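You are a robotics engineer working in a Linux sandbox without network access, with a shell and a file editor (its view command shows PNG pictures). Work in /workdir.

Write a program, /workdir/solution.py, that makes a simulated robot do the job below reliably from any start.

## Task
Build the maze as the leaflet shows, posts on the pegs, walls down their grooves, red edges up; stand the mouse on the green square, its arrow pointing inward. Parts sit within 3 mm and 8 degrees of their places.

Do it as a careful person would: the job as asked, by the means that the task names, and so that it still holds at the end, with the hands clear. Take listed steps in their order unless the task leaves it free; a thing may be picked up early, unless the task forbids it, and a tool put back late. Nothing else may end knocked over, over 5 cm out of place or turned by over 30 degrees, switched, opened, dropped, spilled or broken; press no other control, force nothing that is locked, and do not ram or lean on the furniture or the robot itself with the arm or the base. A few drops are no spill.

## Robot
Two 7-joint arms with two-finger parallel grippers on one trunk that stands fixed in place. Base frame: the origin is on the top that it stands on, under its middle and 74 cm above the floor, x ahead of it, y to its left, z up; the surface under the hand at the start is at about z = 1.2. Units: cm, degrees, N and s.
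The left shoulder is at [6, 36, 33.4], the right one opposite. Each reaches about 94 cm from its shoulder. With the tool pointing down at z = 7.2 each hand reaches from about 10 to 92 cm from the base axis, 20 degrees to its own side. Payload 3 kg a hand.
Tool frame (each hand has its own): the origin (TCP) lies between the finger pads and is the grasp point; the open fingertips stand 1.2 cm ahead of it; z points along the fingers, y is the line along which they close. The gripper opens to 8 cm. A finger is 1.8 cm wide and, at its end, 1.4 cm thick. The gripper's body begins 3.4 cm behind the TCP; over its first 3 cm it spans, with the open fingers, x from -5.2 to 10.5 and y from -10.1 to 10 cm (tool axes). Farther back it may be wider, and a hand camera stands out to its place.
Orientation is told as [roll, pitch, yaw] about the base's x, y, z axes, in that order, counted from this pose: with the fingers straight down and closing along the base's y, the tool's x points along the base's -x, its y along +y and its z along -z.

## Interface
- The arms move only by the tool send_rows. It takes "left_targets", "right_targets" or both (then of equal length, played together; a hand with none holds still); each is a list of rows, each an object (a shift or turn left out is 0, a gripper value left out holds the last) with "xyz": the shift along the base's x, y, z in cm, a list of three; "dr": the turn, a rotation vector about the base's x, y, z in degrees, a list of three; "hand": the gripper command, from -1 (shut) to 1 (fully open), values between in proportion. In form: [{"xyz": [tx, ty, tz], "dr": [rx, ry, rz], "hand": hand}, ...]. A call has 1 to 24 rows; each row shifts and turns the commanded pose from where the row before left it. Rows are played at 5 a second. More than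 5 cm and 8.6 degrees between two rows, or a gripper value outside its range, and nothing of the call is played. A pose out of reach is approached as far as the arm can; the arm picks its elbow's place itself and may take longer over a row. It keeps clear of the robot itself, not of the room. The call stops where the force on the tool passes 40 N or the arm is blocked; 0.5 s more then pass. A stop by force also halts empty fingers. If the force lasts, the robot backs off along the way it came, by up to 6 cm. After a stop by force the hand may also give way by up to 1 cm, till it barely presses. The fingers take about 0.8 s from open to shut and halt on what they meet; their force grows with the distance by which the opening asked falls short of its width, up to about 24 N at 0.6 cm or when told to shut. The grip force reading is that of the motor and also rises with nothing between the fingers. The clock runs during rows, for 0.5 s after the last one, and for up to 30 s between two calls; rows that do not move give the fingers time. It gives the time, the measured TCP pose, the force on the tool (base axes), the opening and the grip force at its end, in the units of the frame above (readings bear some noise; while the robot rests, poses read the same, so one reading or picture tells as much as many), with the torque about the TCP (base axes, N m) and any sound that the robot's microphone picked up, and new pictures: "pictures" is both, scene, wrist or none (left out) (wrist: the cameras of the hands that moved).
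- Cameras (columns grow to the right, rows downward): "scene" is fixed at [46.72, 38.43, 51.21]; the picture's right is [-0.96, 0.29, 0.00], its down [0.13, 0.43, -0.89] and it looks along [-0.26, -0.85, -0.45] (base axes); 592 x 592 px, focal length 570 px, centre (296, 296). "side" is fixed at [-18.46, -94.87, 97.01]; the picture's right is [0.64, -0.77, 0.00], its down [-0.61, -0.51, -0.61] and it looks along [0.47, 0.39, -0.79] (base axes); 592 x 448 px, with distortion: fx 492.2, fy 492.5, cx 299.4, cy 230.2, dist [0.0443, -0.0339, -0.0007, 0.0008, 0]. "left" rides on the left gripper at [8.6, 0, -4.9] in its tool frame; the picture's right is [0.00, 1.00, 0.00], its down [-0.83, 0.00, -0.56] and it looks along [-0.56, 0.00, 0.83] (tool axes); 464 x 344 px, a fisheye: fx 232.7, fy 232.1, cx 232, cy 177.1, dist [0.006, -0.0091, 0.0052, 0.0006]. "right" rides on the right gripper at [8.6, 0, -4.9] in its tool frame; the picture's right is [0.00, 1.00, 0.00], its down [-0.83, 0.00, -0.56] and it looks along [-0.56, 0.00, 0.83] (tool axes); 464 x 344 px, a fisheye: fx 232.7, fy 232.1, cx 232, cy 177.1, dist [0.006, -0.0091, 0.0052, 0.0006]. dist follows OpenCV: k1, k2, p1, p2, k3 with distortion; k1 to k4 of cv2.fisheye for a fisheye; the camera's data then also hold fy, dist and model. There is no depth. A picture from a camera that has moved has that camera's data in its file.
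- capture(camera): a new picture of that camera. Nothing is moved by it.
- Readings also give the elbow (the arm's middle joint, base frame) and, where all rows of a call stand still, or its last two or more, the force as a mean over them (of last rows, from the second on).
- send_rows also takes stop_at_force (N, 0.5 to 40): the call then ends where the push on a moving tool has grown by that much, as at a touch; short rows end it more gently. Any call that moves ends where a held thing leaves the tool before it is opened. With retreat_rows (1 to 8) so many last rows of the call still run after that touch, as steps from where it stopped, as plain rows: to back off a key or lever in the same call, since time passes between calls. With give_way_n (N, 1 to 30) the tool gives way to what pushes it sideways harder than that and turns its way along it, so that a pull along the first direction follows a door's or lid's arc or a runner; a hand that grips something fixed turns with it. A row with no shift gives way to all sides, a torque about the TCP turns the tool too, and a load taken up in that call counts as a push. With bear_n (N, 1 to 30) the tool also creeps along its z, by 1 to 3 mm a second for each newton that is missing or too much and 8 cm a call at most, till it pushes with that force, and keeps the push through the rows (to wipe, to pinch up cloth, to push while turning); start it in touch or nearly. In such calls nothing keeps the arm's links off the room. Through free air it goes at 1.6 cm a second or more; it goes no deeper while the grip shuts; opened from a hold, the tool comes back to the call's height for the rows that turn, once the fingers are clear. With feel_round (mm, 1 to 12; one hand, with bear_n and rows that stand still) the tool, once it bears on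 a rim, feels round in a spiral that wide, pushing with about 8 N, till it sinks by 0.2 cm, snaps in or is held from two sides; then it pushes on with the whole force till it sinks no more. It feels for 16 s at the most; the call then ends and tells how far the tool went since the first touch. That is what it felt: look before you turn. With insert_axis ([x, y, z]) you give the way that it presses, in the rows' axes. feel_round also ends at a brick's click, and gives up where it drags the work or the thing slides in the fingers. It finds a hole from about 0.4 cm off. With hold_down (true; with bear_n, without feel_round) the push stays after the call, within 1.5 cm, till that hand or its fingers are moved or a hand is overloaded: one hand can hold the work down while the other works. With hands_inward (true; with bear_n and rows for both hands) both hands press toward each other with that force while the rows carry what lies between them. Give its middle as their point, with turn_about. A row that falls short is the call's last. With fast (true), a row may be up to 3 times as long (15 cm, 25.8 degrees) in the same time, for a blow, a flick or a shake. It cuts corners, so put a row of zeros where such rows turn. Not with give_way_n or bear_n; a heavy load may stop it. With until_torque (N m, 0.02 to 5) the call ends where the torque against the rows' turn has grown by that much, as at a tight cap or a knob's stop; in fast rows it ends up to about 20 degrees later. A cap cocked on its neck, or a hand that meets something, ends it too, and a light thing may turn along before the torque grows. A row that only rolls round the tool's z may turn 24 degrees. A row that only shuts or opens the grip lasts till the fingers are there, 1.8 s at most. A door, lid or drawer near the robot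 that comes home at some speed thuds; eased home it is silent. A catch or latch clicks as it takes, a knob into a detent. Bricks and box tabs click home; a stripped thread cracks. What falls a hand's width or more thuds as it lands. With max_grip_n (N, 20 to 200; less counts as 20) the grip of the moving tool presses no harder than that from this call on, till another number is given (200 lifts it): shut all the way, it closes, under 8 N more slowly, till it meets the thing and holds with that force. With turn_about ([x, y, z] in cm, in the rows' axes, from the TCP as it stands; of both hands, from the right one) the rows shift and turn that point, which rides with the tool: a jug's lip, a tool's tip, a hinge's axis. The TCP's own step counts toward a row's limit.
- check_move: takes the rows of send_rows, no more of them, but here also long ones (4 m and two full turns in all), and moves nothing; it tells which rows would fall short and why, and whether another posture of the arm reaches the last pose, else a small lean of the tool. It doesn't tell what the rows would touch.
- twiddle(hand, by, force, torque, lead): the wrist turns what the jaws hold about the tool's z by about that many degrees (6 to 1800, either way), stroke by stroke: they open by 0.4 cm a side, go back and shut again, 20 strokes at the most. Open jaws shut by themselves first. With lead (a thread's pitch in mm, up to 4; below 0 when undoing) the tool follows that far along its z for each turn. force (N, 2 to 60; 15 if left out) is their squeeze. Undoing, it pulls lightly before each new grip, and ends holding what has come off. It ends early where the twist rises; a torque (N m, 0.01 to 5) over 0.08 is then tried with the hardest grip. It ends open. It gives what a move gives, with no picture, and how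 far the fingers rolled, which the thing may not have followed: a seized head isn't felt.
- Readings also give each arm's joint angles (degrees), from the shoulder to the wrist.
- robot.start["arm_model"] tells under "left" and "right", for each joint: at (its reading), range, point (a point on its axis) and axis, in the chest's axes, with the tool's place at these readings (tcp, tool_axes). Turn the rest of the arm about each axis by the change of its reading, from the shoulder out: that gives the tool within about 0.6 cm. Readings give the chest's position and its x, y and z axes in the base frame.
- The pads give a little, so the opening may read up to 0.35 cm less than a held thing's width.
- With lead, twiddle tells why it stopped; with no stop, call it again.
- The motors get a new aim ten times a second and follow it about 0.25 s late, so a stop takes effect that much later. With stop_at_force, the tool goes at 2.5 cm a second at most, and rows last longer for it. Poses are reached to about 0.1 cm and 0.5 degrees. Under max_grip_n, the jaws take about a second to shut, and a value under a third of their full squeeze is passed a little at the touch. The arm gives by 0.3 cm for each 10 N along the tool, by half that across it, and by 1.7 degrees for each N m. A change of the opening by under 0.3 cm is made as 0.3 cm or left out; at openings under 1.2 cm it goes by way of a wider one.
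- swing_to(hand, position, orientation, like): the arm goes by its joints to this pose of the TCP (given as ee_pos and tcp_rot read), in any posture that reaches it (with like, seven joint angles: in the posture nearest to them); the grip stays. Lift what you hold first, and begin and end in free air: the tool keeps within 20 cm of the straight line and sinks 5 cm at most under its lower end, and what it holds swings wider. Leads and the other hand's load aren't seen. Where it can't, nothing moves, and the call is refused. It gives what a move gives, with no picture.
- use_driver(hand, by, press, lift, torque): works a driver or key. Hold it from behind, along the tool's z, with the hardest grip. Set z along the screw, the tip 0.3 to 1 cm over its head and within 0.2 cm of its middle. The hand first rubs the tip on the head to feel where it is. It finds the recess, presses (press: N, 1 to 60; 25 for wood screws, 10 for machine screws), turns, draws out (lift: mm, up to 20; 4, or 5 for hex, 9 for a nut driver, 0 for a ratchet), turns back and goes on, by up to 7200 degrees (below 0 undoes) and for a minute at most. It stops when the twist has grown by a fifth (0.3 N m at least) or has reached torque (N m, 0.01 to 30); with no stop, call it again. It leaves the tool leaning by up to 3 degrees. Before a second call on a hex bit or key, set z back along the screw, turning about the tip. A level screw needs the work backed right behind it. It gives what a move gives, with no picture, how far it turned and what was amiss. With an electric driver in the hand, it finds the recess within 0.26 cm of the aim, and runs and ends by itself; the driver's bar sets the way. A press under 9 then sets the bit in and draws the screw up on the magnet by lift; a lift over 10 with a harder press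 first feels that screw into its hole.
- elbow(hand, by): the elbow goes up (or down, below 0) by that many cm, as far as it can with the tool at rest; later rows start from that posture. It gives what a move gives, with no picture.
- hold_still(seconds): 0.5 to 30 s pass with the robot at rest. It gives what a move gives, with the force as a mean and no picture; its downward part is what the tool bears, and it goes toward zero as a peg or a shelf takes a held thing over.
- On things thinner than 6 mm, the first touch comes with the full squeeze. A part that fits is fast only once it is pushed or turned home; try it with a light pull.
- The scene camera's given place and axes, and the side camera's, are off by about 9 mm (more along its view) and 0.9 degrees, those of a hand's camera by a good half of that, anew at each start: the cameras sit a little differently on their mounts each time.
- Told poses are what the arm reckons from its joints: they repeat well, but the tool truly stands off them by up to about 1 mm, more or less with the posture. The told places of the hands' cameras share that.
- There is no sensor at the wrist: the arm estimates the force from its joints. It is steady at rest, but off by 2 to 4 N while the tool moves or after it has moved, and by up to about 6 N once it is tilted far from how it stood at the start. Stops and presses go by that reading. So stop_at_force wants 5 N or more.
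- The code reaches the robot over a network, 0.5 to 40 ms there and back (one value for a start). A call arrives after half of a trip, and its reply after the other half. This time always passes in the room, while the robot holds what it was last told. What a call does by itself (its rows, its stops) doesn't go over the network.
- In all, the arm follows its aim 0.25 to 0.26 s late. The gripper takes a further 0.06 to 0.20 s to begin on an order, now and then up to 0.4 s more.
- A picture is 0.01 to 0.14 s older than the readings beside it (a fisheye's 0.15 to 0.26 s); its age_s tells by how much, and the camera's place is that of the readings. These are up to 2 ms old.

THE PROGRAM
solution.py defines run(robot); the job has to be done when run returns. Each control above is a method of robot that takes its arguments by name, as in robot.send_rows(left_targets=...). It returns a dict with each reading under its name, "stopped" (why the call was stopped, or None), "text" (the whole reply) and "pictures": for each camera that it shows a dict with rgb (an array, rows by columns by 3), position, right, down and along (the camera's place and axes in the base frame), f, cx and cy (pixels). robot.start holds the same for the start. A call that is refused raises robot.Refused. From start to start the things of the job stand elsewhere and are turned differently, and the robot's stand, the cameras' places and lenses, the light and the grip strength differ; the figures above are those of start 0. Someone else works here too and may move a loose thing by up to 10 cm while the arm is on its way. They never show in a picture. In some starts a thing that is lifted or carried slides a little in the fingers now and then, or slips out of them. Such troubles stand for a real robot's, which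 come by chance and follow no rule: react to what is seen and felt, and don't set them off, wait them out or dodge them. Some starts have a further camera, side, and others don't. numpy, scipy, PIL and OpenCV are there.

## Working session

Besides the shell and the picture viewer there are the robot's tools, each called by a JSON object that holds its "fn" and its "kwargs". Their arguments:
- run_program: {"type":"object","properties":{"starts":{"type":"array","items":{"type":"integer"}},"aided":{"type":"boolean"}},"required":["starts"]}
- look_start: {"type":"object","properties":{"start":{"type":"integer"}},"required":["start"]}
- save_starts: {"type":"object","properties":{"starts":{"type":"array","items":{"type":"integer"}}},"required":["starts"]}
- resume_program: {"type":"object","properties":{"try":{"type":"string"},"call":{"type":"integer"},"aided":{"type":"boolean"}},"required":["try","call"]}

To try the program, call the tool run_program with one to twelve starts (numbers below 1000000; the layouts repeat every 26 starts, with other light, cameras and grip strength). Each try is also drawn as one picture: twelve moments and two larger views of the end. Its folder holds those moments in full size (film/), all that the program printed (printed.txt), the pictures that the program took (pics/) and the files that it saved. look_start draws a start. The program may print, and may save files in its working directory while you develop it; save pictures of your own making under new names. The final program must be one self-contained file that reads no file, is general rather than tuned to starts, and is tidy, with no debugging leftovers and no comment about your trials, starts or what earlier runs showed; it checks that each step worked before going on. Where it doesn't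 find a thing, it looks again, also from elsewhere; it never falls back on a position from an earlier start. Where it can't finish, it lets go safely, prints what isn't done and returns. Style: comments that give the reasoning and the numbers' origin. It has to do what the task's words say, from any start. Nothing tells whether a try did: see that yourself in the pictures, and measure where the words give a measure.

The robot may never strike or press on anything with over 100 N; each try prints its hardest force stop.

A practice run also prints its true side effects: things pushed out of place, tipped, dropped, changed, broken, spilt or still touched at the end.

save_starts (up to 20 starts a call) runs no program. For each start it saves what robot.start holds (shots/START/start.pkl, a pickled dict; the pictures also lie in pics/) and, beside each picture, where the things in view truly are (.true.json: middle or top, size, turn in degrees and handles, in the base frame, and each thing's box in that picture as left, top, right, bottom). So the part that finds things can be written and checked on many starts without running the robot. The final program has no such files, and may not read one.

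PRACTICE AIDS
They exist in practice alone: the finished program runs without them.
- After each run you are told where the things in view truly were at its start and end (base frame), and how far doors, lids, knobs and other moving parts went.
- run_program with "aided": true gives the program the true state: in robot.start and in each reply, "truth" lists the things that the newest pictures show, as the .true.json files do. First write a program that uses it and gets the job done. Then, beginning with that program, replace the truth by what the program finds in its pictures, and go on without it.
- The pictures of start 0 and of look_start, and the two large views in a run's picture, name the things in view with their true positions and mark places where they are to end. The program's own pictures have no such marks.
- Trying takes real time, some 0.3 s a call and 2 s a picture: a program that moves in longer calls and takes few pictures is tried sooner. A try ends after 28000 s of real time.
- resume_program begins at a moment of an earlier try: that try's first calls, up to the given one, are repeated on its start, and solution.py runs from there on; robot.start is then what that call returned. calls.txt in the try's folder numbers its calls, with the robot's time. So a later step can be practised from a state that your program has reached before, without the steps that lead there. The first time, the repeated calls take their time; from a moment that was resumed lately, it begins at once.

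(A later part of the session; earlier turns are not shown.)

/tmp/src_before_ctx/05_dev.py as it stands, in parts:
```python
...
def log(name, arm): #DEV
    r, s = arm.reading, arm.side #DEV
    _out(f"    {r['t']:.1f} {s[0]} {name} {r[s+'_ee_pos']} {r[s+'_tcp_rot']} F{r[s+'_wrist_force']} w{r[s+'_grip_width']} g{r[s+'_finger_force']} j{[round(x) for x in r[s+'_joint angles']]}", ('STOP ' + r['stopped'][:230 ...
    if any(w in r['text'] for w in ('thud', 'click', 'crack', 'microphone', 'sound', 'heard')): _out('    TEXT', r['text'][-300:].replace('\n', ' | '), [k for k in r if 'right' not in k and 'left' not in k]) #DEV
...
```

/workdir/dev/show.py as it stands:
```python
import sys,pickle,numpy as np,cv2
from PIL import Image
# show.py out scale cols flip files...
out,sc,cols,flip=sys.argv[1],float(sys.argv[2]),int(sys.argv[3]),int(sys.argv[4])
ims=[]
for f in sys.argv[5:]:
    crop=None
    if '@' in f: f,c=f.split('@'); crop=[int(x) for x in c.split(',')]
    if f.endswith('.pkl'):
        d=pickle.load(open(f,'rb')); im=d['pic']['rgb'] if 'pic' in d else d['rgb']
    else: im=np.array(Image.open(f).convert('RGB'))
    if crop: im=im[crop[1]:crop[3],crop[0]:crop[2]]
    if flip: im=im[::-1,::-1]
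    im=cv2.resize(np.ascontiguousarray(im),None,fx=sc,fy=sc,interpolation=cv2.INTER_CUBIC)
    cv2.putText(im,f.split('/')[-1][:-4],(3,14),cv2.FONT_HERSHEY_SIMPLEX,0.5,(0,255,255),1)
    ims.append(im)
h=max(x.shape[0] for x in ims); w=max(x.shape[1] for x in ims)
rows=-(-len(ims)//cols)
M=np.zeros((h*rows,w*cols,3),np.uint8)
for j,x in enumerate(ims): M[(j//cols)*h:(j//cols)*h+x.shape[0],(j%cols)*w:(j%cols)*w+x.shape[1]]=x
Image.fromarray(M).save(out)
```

{"fn": "run_program", "kwargs": {"starts": [169,195,196,222,188,214,198,201,178,180,179,184]}}

```text
start 169: the program ran to its end; ended at 895 s after 625 calls; force stops 0; side effects: none; picture: runs/039_start169/film.png
truly, at the start (base frame, cm): maze post middle [56.8, -46.6, 1.8], turned -58.0 degrees; maze post middle [8.8, 7.2, 1.8], turned 137.0 degrees; maze post middle [37.4, -42.2, 1.8], turned 49.0 degrees; maze post middle [38.2, 6.8, 1.8], turned -7.0 degrees; maze post middle [47.8, -45.4, 1.8], turned -101.0 degrees; maze post middle [21.2, 7.4, 1.8], turned -119.0 degrees; maze wall middle [47.0, 12.5, 1.8], turned 40.0 degrees; maze wall middle [28.4, -56.3, 1.8], turned 140.0 degrees; maze wall middle [10.6, 14.1, 1.8], turned 164.0 degrees; maze wall middle [12.7, -65.0, 1.8], turned -171.0 degrees; maze wall middle [41.4, 24.3, 1.8], turned -53.0 degrees; maze wall middle [9.0, -50.5, 1.8], turned 162.0 degrees; maze wall middle [33.9, 15.5, 1.8], turned -88.0 degrees; maze wall middle [50.6, -56.7, 1.8], turned 136.0 degrees; maze wall middle [26.3, 11.9, 1.8], turned 79.0 degrees; robot mouse middle [36.5, -66.1, 1.1], turned 175.0 degrees
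truly, at the end (base frame, cm): maze post middle [41.2, -9.0, 3.0], turned -90.0 degrees; maze post middle [41.2, -18.6, 3.0], turned -90.0 degrees; maze post middle [31.6, -9.0, 3.0], turned 90.0 degrees; maze post middle [31.6, -28.2, 3.0], turned -90.0 degrees; maze post middle [41.2, -28.2, 3.0], turned 0.0 degrees; maze post middle [31.6, -18.6, 3.0], turned 179.0 degrees; maze wall middle [41.3, -23.3, 3.0], turned -90.0 degrees; maze wall middle [36.5, -9.1, 3.0], turned 180.0 degrees; maze wall middle [22.0, -33.0, 3.0], turned -90.0 degrees; maze wall middle [22.0, -23.3, 3.0], turned -90.0 degrees; maze wall middle [36.5, -18.6, 3.0], turned -180.0 degrees; maze wall middle [22.1, -13.8, 3.0], turned -90.0 degrees; maze wall middle [46.1, -28.2, 3.0], turned -180.0 degrees; maze wall middle [26.8, -9.0, 3.0], turned 0.0 degrees; maze wall middle [31.6, -33.0, 3.0], turned -90.0 degrees; robot mouse middle [26.8, -4.2, 2.3], turned -90.0 degrees

start 195: the program ran to its end; ended at 823 s after 568 calls; force stops 0; side effects: none; picture: runs/039_start195/film.png
truly, at the start (base frame, cm): maze post middle [56.8, -46.6, 1.8], turned -58.0 degrees; maze post middle [8.8, 7.2, 1.8], turned 137.0 degrees; maze post middle [37.4, -42.2, 1.8], turned 49.0 degrees; maze post middle [38.2, 6.9, 1.8], turned -7.0 degrees; maze post middle [47.9, -45.4, 1.8], turned -101.0 degrees; maze post middle [21.2, 7.4, 1.8], turned -118.0 degrees; maze wall middle [47.0, 12.5, 1.8], turned 40.0 degrees; maze wall middle [28.4, -56.3, 1.8], turned 140.0 degrees; maze wall middle [10.6, 14.1, 1.8], turned 164.0 degrees; maze wall middle [12.7, -65.0, 1.8], turned -171.0 degrees; maze wall middle [41.4, 24.3, 1.8], turned -53.0 degrees; maze wall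 middle [9.0, -50.5, 1.8], turned 162.0 degrees; maze wall middle [33.9, 15.5, 1.8], turned -88.0 degrees; maze wall middle [50.6, -56.7, 1.8], turned 136.0 degrees; maze wall middle [26.3, 11.9, 1.8], turned 79.0 degrees; robot mouse middle [36.5, -66.1, 1.1], turned 175.0 degrees
truly, at the end (base frame, cm): maze post middle [41.2, -9.0, 3.0], turned -90.0 degrees; maze post middle [41.2, -18.6, 3.0], turned -88.0 degrees; maze post middle [31.6, -9.0, 3.0], turned 90.0 degrees; maze post middle [31.6, -28.2, 3.0], turned -90.0 degrees; maze post middle [41.2, -28.2, 3.0], turned -3.0 degrees; maze post middle [31.6, -18.6, 3.0], turned 179.0 degrees; maze wall middle [41.3, -23.4, 3.0], turned -90.0 degrees; maze wall middle [36.4, -9.0, 3.0], turned 180.0 degrees; maze wall middle [22.0, -33.0, 3.0], turned -90.0 degrees; maze wall middle [22.1, -23.4, 3.0], turned -90.0 degrees; maze wall middle [36.4, -18.6, 3.0], turned 0.0 degrees; maze wall middle [22.1, -13.8, 3.0], turned -90.0 degrees; maze wall middle [46.1, -28.1, 3.0], turned -180.0 degrees; maze wall middle [26.9, -8.9, 3.0], turned -180.0 degrees; maze wall middle [31.7, -33.0, 3.0], turned -90.0 degrees; robot mouse middle [26.8, -4.2, 2.3], turned -90.0 degrees

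start 196: the program ran to its end; ended at 738 s after 529 calls; force stops 0; side effects: none; picture: runs/039_start196/film.png
truly, at the start (base frame, cm): maze post middle [36.0, -80.8, 1.8], turned -68.0 degrees; maze post middle [26.2, 1.1, 1.8], turned 53.0 degrees; maze post middle [32.4, -62.7, 1.8], turned -133.0 degrees; maze post middle [11.0, -25.2, 1.8], turned -166.0 degrees; maze post middle [38.8, -88.0, 1.8], turned -127.0 degrees; maze post middle [13.3, -15.1, 1.8], turned -154.0 degrees; maze wall middle [19.3, -10.0, 1.8], turned -107.0 degrees; maze wall middle [6.3, -72.9, 1.8], turned -62.0 degrees; maze wall middle [11.1, 4.1, 1.8], turned 11.0 degrees; maze wall middle [17.3, -74.9, 1.8], turned 137.0 degrees; maze wall middle [51.1, -3.2, 1.8], turned -151.0 degrees; maze wall middle [55.1, -72.7, 1.8], turned -31.0 degrees; maze wall middle [35.0, -3.8, 1.8], turned -32.0 degrees; maze wall middle [24.3, -73.3, 1.8], turned 100.0 degrees; maze wall middle [44.3, -11.9, 1.8], turned -117.0 degrees; robot mouse middle [15.8, -59.7, 1.1], turned -20.0 degrees
truly, at the end (base frame, cm): maze post middle [31.6, -38.6, 3.0], turned -1.0 degrees; maze post middle [31.6, -48.2, 3.0], turned -1.0 degrees; maze post middle [41.2, -38.6, 3.0], turned -180.0 degrees; maze post middle [41.2, -48.2, 3.0], turned -85.0 degrees; maze post middle [31.6, -29.0, 3.0], turned 178.0 degrees; maze post middle [41.2, -29.0, 3.0], turned 0.0 degrees; maze wall middle [22.0, -33.8, 3.0], turned -90.0 degrees; maze wall middle [22.0, -43.4, 3.0], turned -90.0 degrees; maze wall middle [22.0, -53.0, 3.0], turned -90.0 degrees; maze wall middle [36.5, -29.0, 3.0], turned 180.0 degrees; maze wall middle [41.1, -43.3, 3.0], turned 90.0 degrees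; maze wall middle [36.4, -38.6, 3.0], turned 0.0 degrees; maze wall middle [26.8, -29.0, 3.0], turned 0.0 degrees; maze wall middle [31.6, -53.1, 3.0], turned 90.0 degrees; maze wall middle [46.1, -48.1, 3.0], turned 179.0 degrees; robot mouse middle [26.8, -24.2, 2.3], turned -90.0 degrees

start 222: the program ran to its end; ended at 745 s after 537 calls; force stops 0; side effects: none; picture: runs/039_start222/film.png
truly, at the start (base frame, cm): maze post middle [36.0, -80.8, 1.8], turned -68.0 degrees; maze post middle [26.2, 1.1, 1.8], turned 53.0 degrees; maze post middle [32.4, -62.7, 1.8], turned -133.0 degrees; maze post middle [11.0, -25.2, 1.8], turned -166.0 degrees; maze post middle [38.8, -88.0, 1.8], turned -127.0 degrees; maze post middle [13.3, -15.1, 1.8], turned -154.0 degrees; maze wall middle [19.3, -10.0, 1.8], turned -107.0 degrees; maze wall middle [6.3, -72.9, 1.8], turned -62.0 degrees; maze wall middle [11.1, 4.1, 1.8], turned 11.0 degrees; maze wall middle [17.3, -74.9, 1.8], turned 137.0 degrees; maze wall middle [51.1, -3.2, 1.8], turned -151.0 degrees; maze wall middle [55.1, -72.7, 1.8], turned -31.0 degrees; maze wall middle [35.0, -3.8, 1.8], turned -32.0 degrees; maze wall middle [24.3, -73.3, 1.8], turned 100.0 degrees; maze wall middle [44.3, -11.9, 1.8], turned -117.0 degrees; robot mouse middle [15.8, -59.7, 1.1], turned -20.0 degrees
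truly, at the end (base frame, cm): maze post middle [31.6, -38.6, 3.0], turned -1.0 degrees; maze post middle [31.6, -48.2, 3.0], turned -1.0 degrees; maze post middle [41.2, -38.6, 3.0], turned -88.0 degrees; maze post middle [41.2, -48.2, 3.0], turned -4.0 degrees; maze post middle [31.6, -29.0, 3.0], turned 178.0 degrees; maze post middle [41.2, -29.0, 3.0], turned -90.0 degrees; maze wall middle [22.0, -33.8, 3.0], turned -90.0 degrees; maze wall middle [22.0, -43.4, 3.0], turned -90.0 degrees; maze wall middle [22.0, -53.0, 3.0], turned -90.0 degrees; maze wall middle [36.5, -29.1, 3.0], turned -180.0 degrees; maze wall middle [41.2, -43.4, 3.0], turned 90.0 degrees; maze wall middle [36.5, -38.7, 3.0], turned 0.0 degrees; maze wall middle [26.8, -29.0, 3.0], turned -180.0 degrees; maze wall middle [31.5, -53.1, 3.0], turned 90.0 degrees; maze wall middle [46.0, -48.3, 3.0], turned -180.0 degrees; robot mouse middle [26.9, -24.1, 2.3], turned -90.0 degrees

start 188: the program ran to its end; ended at 776 s after 553 calls; force stops 0; side effects: none; picture: runs/039_start188/film.png
truly, at the start (base frame, cm): maze post middle [38.5, -30.8, 1.8], turned -105.0 degrees; maze post middle [13.5, 10.3, 1.8], turned -35.0 degrees; maze post middle [31.7, -47.6, 1.8], turned 44.0 degrees; maze post middle [16.0, -0.4, 1.8], turned -158.0 degrees; maze post middle [13.5, -20.3, 1.8], turned 107.0 degrees; maze post middle [9.6, 24.1, 1.8], turned -96.0 degrees; maze wall middle [25.8, 33.2, 1.8], turned -106.0 degrees; maze wall middle [52.8, -35.4, 1.8], turned 23.0 degrees; maze wall middle [7.3, 15.3, 1.8], turned -169.0 degrees; maze wall middle [25.1, -26.5, 1.8], turned -100.0 degrees; maze wall middle [42.6, 38.8, 1.8], turned 23.0 degrees;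 maze wall middle [9.7, -12.0, 1.8], turned 126.0 degrees; maze wall middle [55.9, 31.5, 1.8], turned -142.0 degrees; maze wall middle [25.1, -35.9, 1.8], turned -40.0 degrees; maze wall middle [33.1, 32.0, 1.8], turned 153.0 degrees; robot mouse middle [45.0, -24.8, 1.1], turned -82.0 degrees
truly, at the end (base frame, cm): maze post middle [31.6, 1.4, 3.0], turned 175.0 degrees; maze post middle [31.6, 11.0, 3.0], turned 94.0 degrees; maze post middle [41.2, 11.0, 3.0], turned 86.0 degrees; maze post middle [31.6, -8.2, 3.0], turned -180.0 degrees; maze post middle [41.2, -8.2, 3.0], turned 0.0 degrees; maze post middle [41.2, 1.4, 3.0], turned -180.0 degrees; maze wall middle [22.0, 6.3, 3.0], turned 90.0 degrees; maze wall middle [26.8, 11.0, 3.0], turned 0.0 degrees; maze wall middle [36.4, 11.0, 3.0], turned 0.0 degrees; maze wall middle [41.2, -3.4, 3.0], turned -90.0 degrees; maze wall middle [36.5, 1.3, 3.0], turned -180.0 degrees; maze wall middle [46.1, -8.2, 3.0], turned 0.0 degrees; maze wall middle [22.0, -3.4, 3.0], turned 90.0 degrees; maze wall middle [22.1, -13.0, 3.0], turned -90.0 degrees; maze wall middle [31.7, -13.0, 3.0], turned 90.0 degrees; robot mouse middle [26.8, 15.8, 2.3], turned -90.0 degrees

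start 214: the program ran to its end; ended at 866 s after 592 calls; force stops 0; side effects: none; picture: runs/039_start214/film.png
truly, at the start (base frame, cm): maze post middle [38.5, -30.8, 1.8], turned -105.0 degrees; maze post middle [13.5, 10.3, 1.8], turned -35.0 degrees; maze post middle [31.7, -47.6, 1.8], turned 44.0 degrees; maze post middle [16.0, -0.4, 1.8], turned -158.0 degrees; maze post middle [13.5, -20.3, 1.8], turned 107.0 degrees; maze post middle [9.6, 24.1, 1.8], turned -96.0 degrees; maze wall middle [25.8, 33.2, 1.8], turned -106.0 degrees; maze wall middle [52.8, -35.4, 1.8], turned 23.0 degrees; maze wall middle [7.3, 15.3, 1.8], turned -169.0 degrees; maze wall middle [25.1, -26.5, 1.8], turned -100.0 degrees; maze wall middle [42.6, 38.8, 1.8], turned 23.0 degrees; maze wall middle [9.6, -12.0, 1.8], turned 126.0 degrees; maze wall middle [55.9, 31.5, 1.8], turned -142.0 degrees; maze wall middle [25.1, -35.9, 1.8], turned -40.0 degrees; maze wall middle [33.1, 32.0, 1.8], turned 153.0 degrees; robot mouse middle [45.0, -24.8, 1.1], turned -82.0 degrees
truly, at the end (base frame, cm): maze post middle [31.6, 1.4, 3.0], turned -179.0 degrees; maze post middle [31.6, 11.0, 3.0], turned 88.0 degrees; maze post middle [41.2, 11.0, 3.0], turned 90.0 degrees; maze post middle [31.6, -8.2, 3.0], turned 0.0 degrees; maze post middle [41.2, -8.2, 3.0], turned -1.0 degrees; maze post middle [41.2, 1.4, 3.0], turned -90.0 degrees; maze wall middle [22.0, 6.2, 3.0], turned 90.0 degrees; maze wall middle [36.5, 1.4, 3.0], turned 0.0 degrees; maze wall middle [41.3, -3.4, 3.0], turned 90.0 degrees; maze wall middle [31.6, -13.0, 3.0], turned 90.0 degrees; maze wall middle [26.8, 11.0, 3.0], turned 0.0 degrees; maze wall middle [36.5,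 10.9, 3.0], turned 0.0 degrees; maze wall middle [22.0, -3.5, 3.0], turned -90.0 degrees; maze wall middle [22.0, -13.0, 3.0], turned -90.0 degrees; maze wall middle [46.1, -8.2, 3.0], turned 0.0 degrees; robot mouse middle [26.8, 15.8, 2.3], turned -90.0 degrees

start 198: the program ran to its end; ended at 845 s after 543 calls; force stops 0; side effects: none; picture: runs/039_start198/film.png
truly, at the start (base frame, cm): maze post middle [12.3, -3.7, 1.8], turned -129.0 degrees; maze post middle [38.9, 41.8, 1.8], turned 137.0 degrees; maze post middle [56.1, -25.2, 1.8], turned -89.0 degrees; maze post middle [39.1, 25.6, 1.8], turned 106.0 degrees; maze post middle [51.6, -45.5, 1.8], turned 178.0 degrees; maze post middle [24.2, 28.1, 1.8], turned -168.0 degrees; maze wall middle [47.4, 42.9, 1.8], turned 131.0 degrees; maze wall middle [20.6, -19.8, 1.8], turned -173.0 degrees; maze wall middle [14.1, 18.9, 1.8], turned -97.0 degrees; maze wall middle [26.0, -43.9, 1.8], turned 65.0 degrees; maze wall middle [16.8, 35.0, 1.8], turned -98.0 degrees; maze wall middle [21.5, -29.4, 1.8], turned -50.0 degrees; maze wall middle [46.2, 23.8, 1.8], turned 158.0 degrees; maze wall middle [40.7, -28.4, 1.8], turned -68.0 degrees; maze wall middle [6.5, 15.3, 1.8], turned 12.0 degrees; robot mouse middle [34.2, -28.7, 1.1], turned 8.0 degrees
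truly, at the end (base frame, cm): maze post middle [41.2, 1.4, 3.0], turned -180.0 degrees; maze post middle [41.2, -8.2, 3.0], turned -90.0 degrees; maze post middle [41.2, 11.0, 3.0], turned 0.0 degrees; maze post middle [31.6, 11.0, 3.0], turned 0.0 degrees; maze post middle [31.6, -8.2, 3.0], turned -90.0 degrees; maze post middle [31.6, 1.4, 3.0], turned -90.0 degrees; maze wall middle [26.9, 11.0, 3.0], turned -180.0 degrees; maze wall middle [31.6, -13.1, 3.0], turned -90.0 degrees; maze wall middle [36.5, 1.4, 3.0], turned 180.0 degrees; maze wall middle [36.5, 11.0, 3.0], turned 0.0 degrees; maze wall middle [22.1, -3.5, 3.0], turned 90.0 degrees; maze wall middle [22.0, -12.9, 3.0], turned 90.0 degrees; maze wall middle [46.0, -8.2, 3.0], turned 180.0 degrees; maze wall middle [41.2, -3.4, 3.0], turned -90.0 degrees; maze wall middle [22.0, 6.3, 3.0], turned -90.0 degrees; robot mouse middle [26.7, 15.8, 2.3], turned -90.0 degrees

start 201: the program ran to its end; ended at 718 s after 517 calls; force stops 0; side effects: none; picture: runs/039_start201/film.png
truly, at the start (base frame, cm): maze post middle [18.3, -61.5, 1.8], turned 24.0 degrees; maze post middle [21.1, -4.4, 1.8], turned 58.0 degrees; maze post middle [36.3, -76.4, 1.8], turned 12.0 degrees; maze post middle [10.5, -15.2, 1.8], turned 46.0 degrees; maze post middle [24.4, -73.4, 1.8], turned -80.0 degrees; maze post middle [17.5, -13.1, 1.8], turned 71.0 degrees; maze wall middle [26.0, 17.2, 1.8], turned 130.0 degrees; maze wall middle [18.8, -31.9, 1.8], turned -109.0 degrees; maze wall middle [29.9, -0.6, 1.8], turned -124.0 degrees; maze wall middle [49.3, -60.0, 1.8], turned -95.0 degrees; maze wall middle [4.0, 6.9, 1.8], turned -178.0 degrees; maze wall middle [34.0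, -63.6, 1.8], turned 35.0 degrees; maze wall middle [51.3, -1.1, 1.8], turned 51.0 degrees; maze wall middle [20.6, -68.0, 1.8], turned -5.0 degrees; maze wall middle [41.4, 5.2, 1.8], turned 34.0 degrees; robot mouse middle [12.5, -59.1, 1.1], turned 3.0 degrees
truly, at the end (base frame, cm): maze post middle [41.2, -38.2, 3.0], turned 90.0 degrees; maze post middle [31.6, -28.6, 3.0], turned -5.0 degrees; maze post middle [31.6, -19.0, 3.0], turned -90.0 degrees; maze post middle [41.2, -19.0, 3.0], turned 0.0 degrees; maze post middle [31.6, -38.2, 3.0], turned -90.0 degrees; maze post middle [41.2, -28.6, 3.0], turned 1.0 degrees; maze wall middle [46.1, -38.2, 3.0], turned 0.0 degrees; maze wall middle [22.0, -23.9, 3.0], turned 90.0 degrees; maze wall middle [41.2, -33.4, 3.0], turned -90.0 degrees; maze wall middle [26.9, -19.0, 3.0], turned 0.0 degrees; maze wall middle [22.0, -43.0, 3.0], turned 90.0 degrees; maze wall middle [36.5, -19.0, 3.0], turned 180.0 degrees; maze wall middle [31.6, -43.0, 3.0], turned -90.0 degrees; maze wall middle [22.0, -33.4, 3.0], turned 90.0 degrees; maze wall middle [36.5, -28.6, 3.0], turned 1.0 degrees; robot mouse middle [26.7, -14.2, 2.3], turned -90.0 degrees

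start 178: the program ran to its end; ended at 758 s after 532 calls; force stops 0; side effects: none; picture: runs/039_start178/film.png
truly, at the start (base frame, cm): maze post middle [24.1, -64.6, 1.8], turned -99.0 degrees; maze post middle [33.1, 2.5, 1.8], turned 23.0 degrees; maze post middle [39.3, -55.5, 1.8], turned -107.0 degrees; maze post middle [29.1, 4.8, 1.8], turned -45.0 degrees; maze post middle [45.4, -61.3, 1.8], turned -154.0 degrees; maze post middle [58.7, -3.9, 1.8], turned -30.0 degrees; maze wall middle [16.7, -1.5, 1.8], turned -89.0 degrees; maze wall middle [2.9, -51.8, 1.8], turned -165.0 degrees; maze wall middle [21.7, 13.6, 1.8], turned 138.0 degrees; maze wall middle [48.0, -71.6, 1.8], turned 4.0 degrees; maze wall middle [34.6, 11.0, 1.8], turned 81.0 degrees; maze wall middle [17.3, -51.5, 1.8], turned 76.0 degrees; maze wall middle [37.8, -4.1, 1.8], turned -83.0 degrees; maze wall middle [57.1, -64.8, 1.8], turned 126.0 degrees; maze wall middle [23.1, -1.5, 1.8], turned 7.0 degrees; robot mouse middle [34.2, -63.3, 1.1], turned 147.0 degrees
truly, at the end (base frame, cm): maze post middle [41.2, -28.6, 3.0], turned 180.0 degrees; maze post middle [31.6, -38.2, 3.0], turned 0.0 degrees; maze post middle [41.2, -38.2, 3.0], turned -179.0 degrees; maze post middle [31.6, -28.6, 3.0], turned -90.0 degrees; maze post middle [31.6, -19.0, 3.0], turned -88.0 degrees; maze post middle [41.2, -19.0, 3.0], turned 0.0 degrees; maze wall middle [22.1, -43.0, 3.0], turned 90.0 degrees; maze wall middle [22.0, -23.8, 3.0], turned 90.0 degrees; maze wall middle [26.8, -19.0, 3.0], turned 180.0 degrees; maze wall middle [41.2, -33.4, 3.0], turned -90.0 degrees; maze wall middle [46.1, -38.2, 3.0], turned 0.0 degrees; maze wall middle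 [22.0, -33.3, 3.0], turned -90.0 degrees; maze wall middle [31.6, -43.0, 3.0], turned 90.0 degrees; maze wall middle [36.5, -28.6, 3.0], turned 180.0 degrees; maze wall middle [36.5, -19.0, 3.0], turned 180.0 degrees; robot mouse middle [26.8, -14.3, 2.3], turned -90.0 degrees

start 180: the program ran to its end; ended at 579 s after 460 calls; force stops 0; side effects: none; picture: runs/039_start180/film.png
truly, at the start (base frame, cm): maze post middle [38.2, -70.0, 1.8], turned -13.0 degrees; maze post middle [17.2, -11.2, 1.8], turned -74.0 degrees; maze post middle [34.0, -73.8, 1.8], turned 35.0 degrees; maze post middle [14.4, -15.5, 1.8], turned -85.0 degrees; maze post middle [29.2, -64.6, 1.8], turned -119.0 degrees; maze post middle [60.8, -4.7, 1.8], turned -49.0 degrees; maze wall middle [65.2, -11.7, 1.8], turned -19.0 degrees; maze wall middle [25.2, -70.7, 1.8], turned 46.0 degrees; maze wall middle [10.9, -19.7, 1.8], turned -83.0 degrees; maze wall middle [11.0, -61.0, 1.8], turned 56.0 degrees; maze wall middle [34.0, 6.0, 1.8], turned -103.0 degrees; maze wall middle [23.3, -61.3, 1.8], turned -177.0 degrees; maze wall middle [43.6, -8.8, 1.8], turned -8.0 degrees; maze wall middle [50.0, -70.6, 1.8], turned -75.0 degrees; maze wall middle [33.3, -10.8, 1.8], turned 66.0 degrees; robot mouse middle [52.4, -83.7, 1.1], turned -109.0 degrees
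truly, at the end (base frame, cm): maze post middle [31.6, -48.2, 3.0], turned 0.0 degrees; maze post middle [41.2, -29.0, 3.0], turned -180.0 degrees; maze post middle [31.6, -29.0, 3.0], turned 90.0 degrees; maze post middle [41.2, -48.2, 3.0], turned -180.0 degrees; maze post middle [41.2, -38.6, 3.0], turned -90.0 degrees; maze post middle [31.6, -38.6, 3.0], turned -180.0 degrees; maze wall middle [22.0, -53.0, 3.0], turned 90.0 degrees; maze wall middle [31.6, -52.9, 3.0], turned 90.0 degrees; maze wall middle [22.1, -43.3, 3.0], turned 90.0 degrees; maze wall middle [36.4, -29.0, 3.0], turned 180.0 degrees; maze wall middle [41.1, -43.3, 3.0], turned 90.0 degrees; maze wall middle [22.0, -33.8, 3.0], turned 90.0 degrees; maze wall middle [46.1, -48.2, 3.0], turned 0.0 degrees; maze wall middle [36.5, -38.6, 3.0], turned 0.0 degrees; maze wall middle [26.8, -29.0, 3.0], turned 0.0 degrees; robot mouse middle [26.8, -24.2, 2.3], turned -90.0 degrees

start 179: the program ran to its end; ended at 778 s after 562 calls; force stops 0; side effects: none; picture: runs/039_start179/film.png
truly, at the start (base frame, cm): maze post middle [10.3, -4.7, 1.8], turned -125.0 degrees; maze post middle [31.8, 43.4, 1.8], turned 18.0 degrees; maze post middle [27.0, -29.3, 1.8], turned -157.0 degrees; maze post middle [53.4, 42.0, 1.8], turned 166.0 degrees; maze post middle [27.2, -24.4, 1.8], turned 49.0 degrees; maze post middle [58.1, 35.1, 1.8], turned 71.0 degrees; maze wall middle [25.9, 26.2, 1.8], turned -1.0 degrees; maze wall middle [27.3, -39.7, 1.8], turned -178.0 degrees; maze wall middle [11.5, 3.4, 1.8], turned -120.0 degrees; maze wall middle [58.1, -34.4, 1.8], turned -125.0 degrees; maze wall middle [41.8, 33.2, 1.8], turned 148.0 degrees; maze wall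 middle [42.3, -35.2, 1.8], turned -63.0 degrees; maze wall middle [8.4, 21.0, 1.8], turned 33.0 degrees; maze wall middle [49.9, -26.6, 1.8], turned 4.0 degrees; maze wall middle [29.1, 37.2, 1.8], turned -135.0 degrees; robot mouse middle [11.4, -18.6, 1.1], turned -60.0 degrees
truly, at the end (base frame, cm): maze post middle [41.2, 1.4, 3.0], turned -179.0 degrees; maze post middle [41.2, -8.2, 3.0], turned -90.0 degrees; maze post middle [41.2, 11.0, 3.0], turned -1.0 degrees; maze post middle [31.6, -8.2, 3.0], turned 90.0 degrees; maze post middle [31.6, 1.4, 3.0], turned 0.0 degrees; maze post middle [31.6, 11.0, 3.0], turned 90.0 degrees; maze wall middle [31.6, -12.9, 3.0], turned -90.0 degrees; maze wall middle [36.4, 11.0, 3.0], turned -180.0 degrees; maze wall middle [22.0, 6.2, 3.0], turned 90.0 degrees; maze wall middle [26.9, 11.1, 3.0], turned -180.0 degrees; maze wall middle [41.2, -3.5, 3.0], turned 90.0 degrees; maze wall middle [46.1, -8.2, 3.0], turned 0.0 degrees; maze wall middle [22.0, -3.4, 3.0], turned 90.0 degrees; maze wall middle [36.4, 1.4, 3.0], turned 0.0 degrees; maze wall middle [22.0, -13.0, 3.0], turned 90.0 degrees; robot mouse middle [26.7, 15.9, 2.3], turned -89.0 degrees

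start 184: the program ran to its end; ended at 858 s after 617 calls; force stops 0; side effects: none; picture: runs/039_start184/film.png
truly, at the start (base frame, cm): maze post middle [40.6, -70.0, 1.8], turned 122.0 degrees; maze post middle [10.6, -3.2, 1.8], turned -163.0 degrees; maze post middle [28.6, -71.4, 1.8], turned 68.0 degrees; maze post middle [10.8, -22.0, 1.8], turned 42.0 degrees; maze post middle [49.4, -59.3, 1.8], turned 151.0 degrees; maze post middle [17.4, -2.2, 1.8], turned 179.0 degrees; maze wall middle [8.7, -8.3, 1.8], turned -11.0 degrees; maze wall middle [17.3, -31.3, 1.8], turned -100.0 degrees; maze wall middle [16.9, 7.6, 1.8], turned 149.0 degrees; maze wall middle [40.1, -56.6, 1.8], turned -124.0 degrees; maze wall middle [45.8, 12.8, 1.8], turned 117.0 degrees; maze wall middle [13.0, -48.0, 1.8], turned -165.0 degrees; maze wall middle [29.6, 3.0, 1.8], turned -90.0 degrees; maze wall middle [27.6, -63.5, 1.8], turned -39.0 degrees; maze wall middle [45.8, -1.2, 1.8], turned -179.0 degrees; robot mouse middle [10.6, -61.8, 1.1], turned -145.0 degrees
truly, at the end (base frame, cm): maze post middle [31.6, -38.2, 3.0], turned -180.0 degrees; maze post middle [41.2, -19.0, 3.0], turned -90.0 degrees; maze post middle [31.6, -19.0, 3.0], turned 90.0 degrees; maze post middle [41.2, -28.6, 3.0], turned 0.0 degrees; maze post middle [31.6, -28.6, 3.0], turned -90.0 degrees; maze post middle [41.2, -38.2, 3.0], turned 91.0 degrees; maze wall middle [22.0, -43.0, 3.0], turned -90.0 degrees; maze wall middle [22.0, -33.5, 3.0], turned -90.0 degrees; maze wall middle [26.8, -19.1, 3.0], turned 180.0 degrees; maze wall middle [36.4, -19.0, 3.0], turned 180.0 degrees; maze wall middle [36.4, -28.6, 3.0], turned 180.0 degrees;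 maze wall middle [22.0, -23.8, 3.0], turned -90.0 degrees; maze wall middle [46.0, -38.2, 3.0], turned 180.0 degrees; maze wall middle [31.6, -43.0, 3.0], turned -90.0 degrees; maze wall middle [41.2, -33.4, 3.0], turned 90.0 degrees; robot mouse middle [26.8, -14.3, 2.3], turned -90.0 degrees
```

```bash
cd /workdir; cat > dev/rev.sh <<'EOF'
#!/bin/bash
grep -E "FAULT|LOSS|# gone|NO PLAN|# fallen|SLID|Traceback|DRAG|PUSH|was blocked|STOP.*(40|blocked)" runs/$1*/log.txt | sed "s/runs\/$1_start//; s/\/log.txt//; s/array//g" | cut -c1-160
grep -h "result ('mouse" runs/$1*/log.txt | sed 's/.*\[/[/' | cut -c1-20 | tr '\n' ' '; echo
for d in runs/$1*; do echo -n "${d##*start}:$(grep -c '# search' $d/log.txt) "; done; echo
EOF
chmod +x dev/rev.sh; dev/rev.sh 039
```

```text
169:  # FAULT the post has been moved
169:  # PLAN ('post', (1, 2)) right post [ 56.9 -46.7   1.8] ('DRAG', ([-0.4, -8. ,  0. ]), ([  56.7,  -47.6,    5.4,   59.6,  -23.2, -165.4])) 2.99 relay
169:  # gone post [ 56.9 -46.7   1.8]
169:  # fallen post [ 57.21 -47.93   0.8 ] [-0. -1.  0.] area 6.4 shares [0.41, 0.45, 0.45, 0.69]
169:  # LOSS a post slipped out of the fingers [  56.9  -46.1    6.2  -10.3  122.3 -122.4]
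169:  # fallen post [ 57.46 -47.73   0.8 ] [-0.  1.  0.] area 6.8 shares [0.62, 0.71, 0.5, 0.54]
179:  # LOSS a post slipped out of the fingers [3.160e+01 4.350e+01 5.700e+00 1.000e-01 4.000e-01 1.077e+02]
179:  # LOSS a wall slipped out of the fingers [29.8  9.7  8.1 -0.3 -0.2  4.6]
179:  # LOSS a wall slipped out of the fingers [ 1.560e+01  4.700e+00  7.000e+00  1.000e-01  4.000e-01 -1.079e+02]
184:  # held [-0.    0.08 -0.94 -0.05 -2.85  0.02] 0.12 1.0 SLID
184:  # LOSS a wall slipped out of the fingers [ 45.8   4.8  10.4  -6.9  14.8 175.9]
184:  # fallen wall [50.83 -3.93  0.56] [ 0.03 -1.    0.02] area 25.0 shares [0.36, 0.38, 0.55, 0.55]
184:  # held [-0.2  -0.05 -0.33  0.02 -0.07  2.09] 0.53 0.89 SLID
188:  # held [ 0.01  0.09 -1.05 -0.12 -0.2   0.06] 0.2 1.0 SLID
188:  # held [ 0.    0.1  -1.08 -0.01 -0.07  0.01] 0.22 1.0 SLID
188:  # held [  0.79   0.08   0.28   0.09 -19.01  -0.12] 0.3 0.98 SLID
188:  # LOSS a wall slipped out of the fingers [25.5 33.3  6.5  0.   0.3 74.3]
195:  # PLAN ('post', (1, 2)) right post [ 56.9 -46.6   1.8] ('DRAG', ([-0.2, -8. ,  0. ]), ([  56.8,  -47.6,    5.4,   59.5,  -22.5, -164.5])) 3.05 relay
195:  # gone post [ 56.9 -46.6   1.8]
195:  # fallen post [ 57.05 -48.33   0.8 ] [ 0. -1. -0.] area 6.1 shares [0.34, 0.63, 0.39, 0.8]
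198:  # PLAN ('wall', (2, 0), (3, 0)) left wall [16.9 35.   1.8] ('DRAG', ([ 6.1, 10.3,  0. ]), ([17.8, 37. ,  5. ,  0.4, 60. , -0.7])) 4.74 relay
198:  # gone wall [16.9 35.   1.8]
198:  # FAULT the wall cannot be taken as planned
198:  # FAULT the wall cannot be taken as planned
198:  # PLAN ('wall', (2, 0), (3, 0)) left wall [17.3 35.7  1.8] ('DRAG', ([ 5.7, 10.6,  0. ]), ([ 18.1,  37.4,   5. ,  14.8,  58.7, -25.6])) 5.21 relay
198:  # FAULT the fingers met something on their way down
198:  # PLAN ('wall', (2, 0), (3, 0)) left wall [17.3 35.7  1.8] ('DRAG', ([ 5.7, 10.6,  0. ]), ([ 17.5,  31.9,   5. ,  14.8,  58.7, -25.6])) 5.85 relay
198:  # gone wall [17.3 35.7  1.8]
201:  # PLAN ('wall', (2, 0), (3, 0)) left wall [ 18.8 -31.8   1.8] ('DRAG', ([-0.6, 12. ,  0. ]), ([ 19.6, -29.9,   5.1,  -1. ,  40. ,   2.7])) 5.26 relay
201:  # gone wall [ 18.8 -31.8   1.8]
214:  # held [ 0.06 -0.12  0.04 -0.   -9.79 -0.09] 0.12 0.95 SLID
214:  # gone post [ 32.3 -30.7   1.8]
214:  # FAULT a post is no longer where it was
214:  # fallen post [ 29.83 -33.57   0.67] [ 0.01  1.   -0.02] area 6.5 shares [0.81, 0.75, 0.54, 0.51]
[-0.17  0.01  0.     [-0.01 -0.11 -0.     [-0.1   0.06  0.     [-0.02 -0.03  0.   - [-0.02 -0.08 -0.     [ 0.01  0.01 -0.     [ 0.   -0.05 -0.     [-0.03 -0.04  0.     [-0.07 -0.01  0.   - [-0.07 -0.01  0.     [ 0.04 -0.07 -0.     [0.03 0.07 0.   0.01 
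169:5 178:4 179:6 180:3 184:5 188:4 195:5 196:8 198:7 201:5 214:4 222:8 
```

```bash
cd /workdir && grep -n "# leaflet" runs/039_start195/log.txt runs/039_start169/log.txt runs/035_start143/log.txt; n=$(grep -n "DRAG" runs/039_start195/log.txt | head -1 | cut -d: -f1); sed -n "$((n)),$((n+16))p" runs/039_start195/log.txt | cut -c1-180; v=$(sed -n "$((n)),$((n+16))p" runs/039_start195/log.txt | grep -o "v0[0-9][0-9]" | tr '\n' ' '); python dev/show.py /tmp/o.png 1.4 2 0 $(for x in $v; do echo runs/039_start195/$x.pkl; done)
```

```text
runs/039_start195/log.txt:26:  # leaflet [18.12 -4.33 -0.   -0.   -0.    0.64] 1.0
runs/039_start169/log.txt:26:  # leaflet [18.09 -4.3  -0.   -0.   -0.    0.52] 0.98
runs/035_start143/log.txt:26:  # leaflet [18.13 -4.34 -0.   -0.   -0.    0.55] 1.0
  # PLAN ('post', (1, 2)) right post [ 56.9 -46.6   1.8] ('DRAG', array([-0.2, -8. ,  0. ]), array([  56.8,  -47.6,    5.4,   59.5,  -22.5, -164.5])) 3.05 relay
    264.4 r rows [41.17, -18.58, 9.45] [0.0, 0.0, 0.4] F[-1.9, 0.0, 0.2] w0.0 g34.4 j[70, 7, -40, 157, 14, 18, 16] 
    267.1 r swing(2) [56.07, -40.43, 14.69] [25.3, 11.4, -114.5] F[-1.5, 1.3, 1.3] w0.0 g34.5 j[62, 21, -57, 141, 94, 11, 37] 
    269.0 r swing(1) [56.81, -47.62, 11.88] [19.2, 38.6, -169.5] F[-0.8, 0.6, 1.2] w0.0 g33.9 j[59, 39, -62, 135, 144, 19, 50] 
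  # view v031 cpu 185
    273.7 r rows [56.76, -47.52, 6.29] [19.3, 38.5, -169.3] F[-1.1, -0.1, 0.4] w0.0 g34.0 j[56, 48, -56, 133, 152, 25, 49] 
  # gone post [ 56.9 -46.6   1.8]
    276.1 r rows [56.81, -47.53, 5.27] [19.3, 38.5, -169.4] F[-0.9, -0.4, 2.8] w0.0 g34.4 j[55, 50, -55, 133, 153, 26, 49] STOP stopped in row 9 (right hand): the force on the tool
    280.9 r rows [56.64, -55.47, 3.23] [19.2, 37.7, -169.6] F[-0.6, 3.7, 6.9] w0.0 g34.1 j[43, 54, -54, 130, 148, 33, 49] 
    282.4 r rows [56.63, -55.5, 9.03] [19.5, 38.2, -169.5] F[-0.7, -1.0, 0.5] w0.0 g33.9 j[47, 45, -59, 133, 141, 28, 49] 
    284.8 r swing(0) [53.22, -48.7, 20.91] [-0.3, 33.7, -150.6] F[-0.1, -0.9, 0.8] w0.0 g34.3 j[78, 23, -98, 145, 82, 46, 69] 
  # view v032 cpu 185
  # search [ 57. -47.   2.] 30 missing 1 doubt 343.2
    289.0 r swing(2) [53.43, -50.65, 11.87] [-0.4, 33.7, -150.5] F[-1.0, 0.1, 1.4] w0.0 g34.3 j[47, 29, -66, 141, 97, 48, 55] 
  # view v033 cpu 186
    293.5 r swing(3) [53.87, -48.5, 12.23] [-0.1, 0.1, -0.3] F[-1.6, 0.2, 1.0] w0.0 g33.7 j[47, 26, -59, 136, 38, 36, -41] 
  # view v034 cpu 187
```

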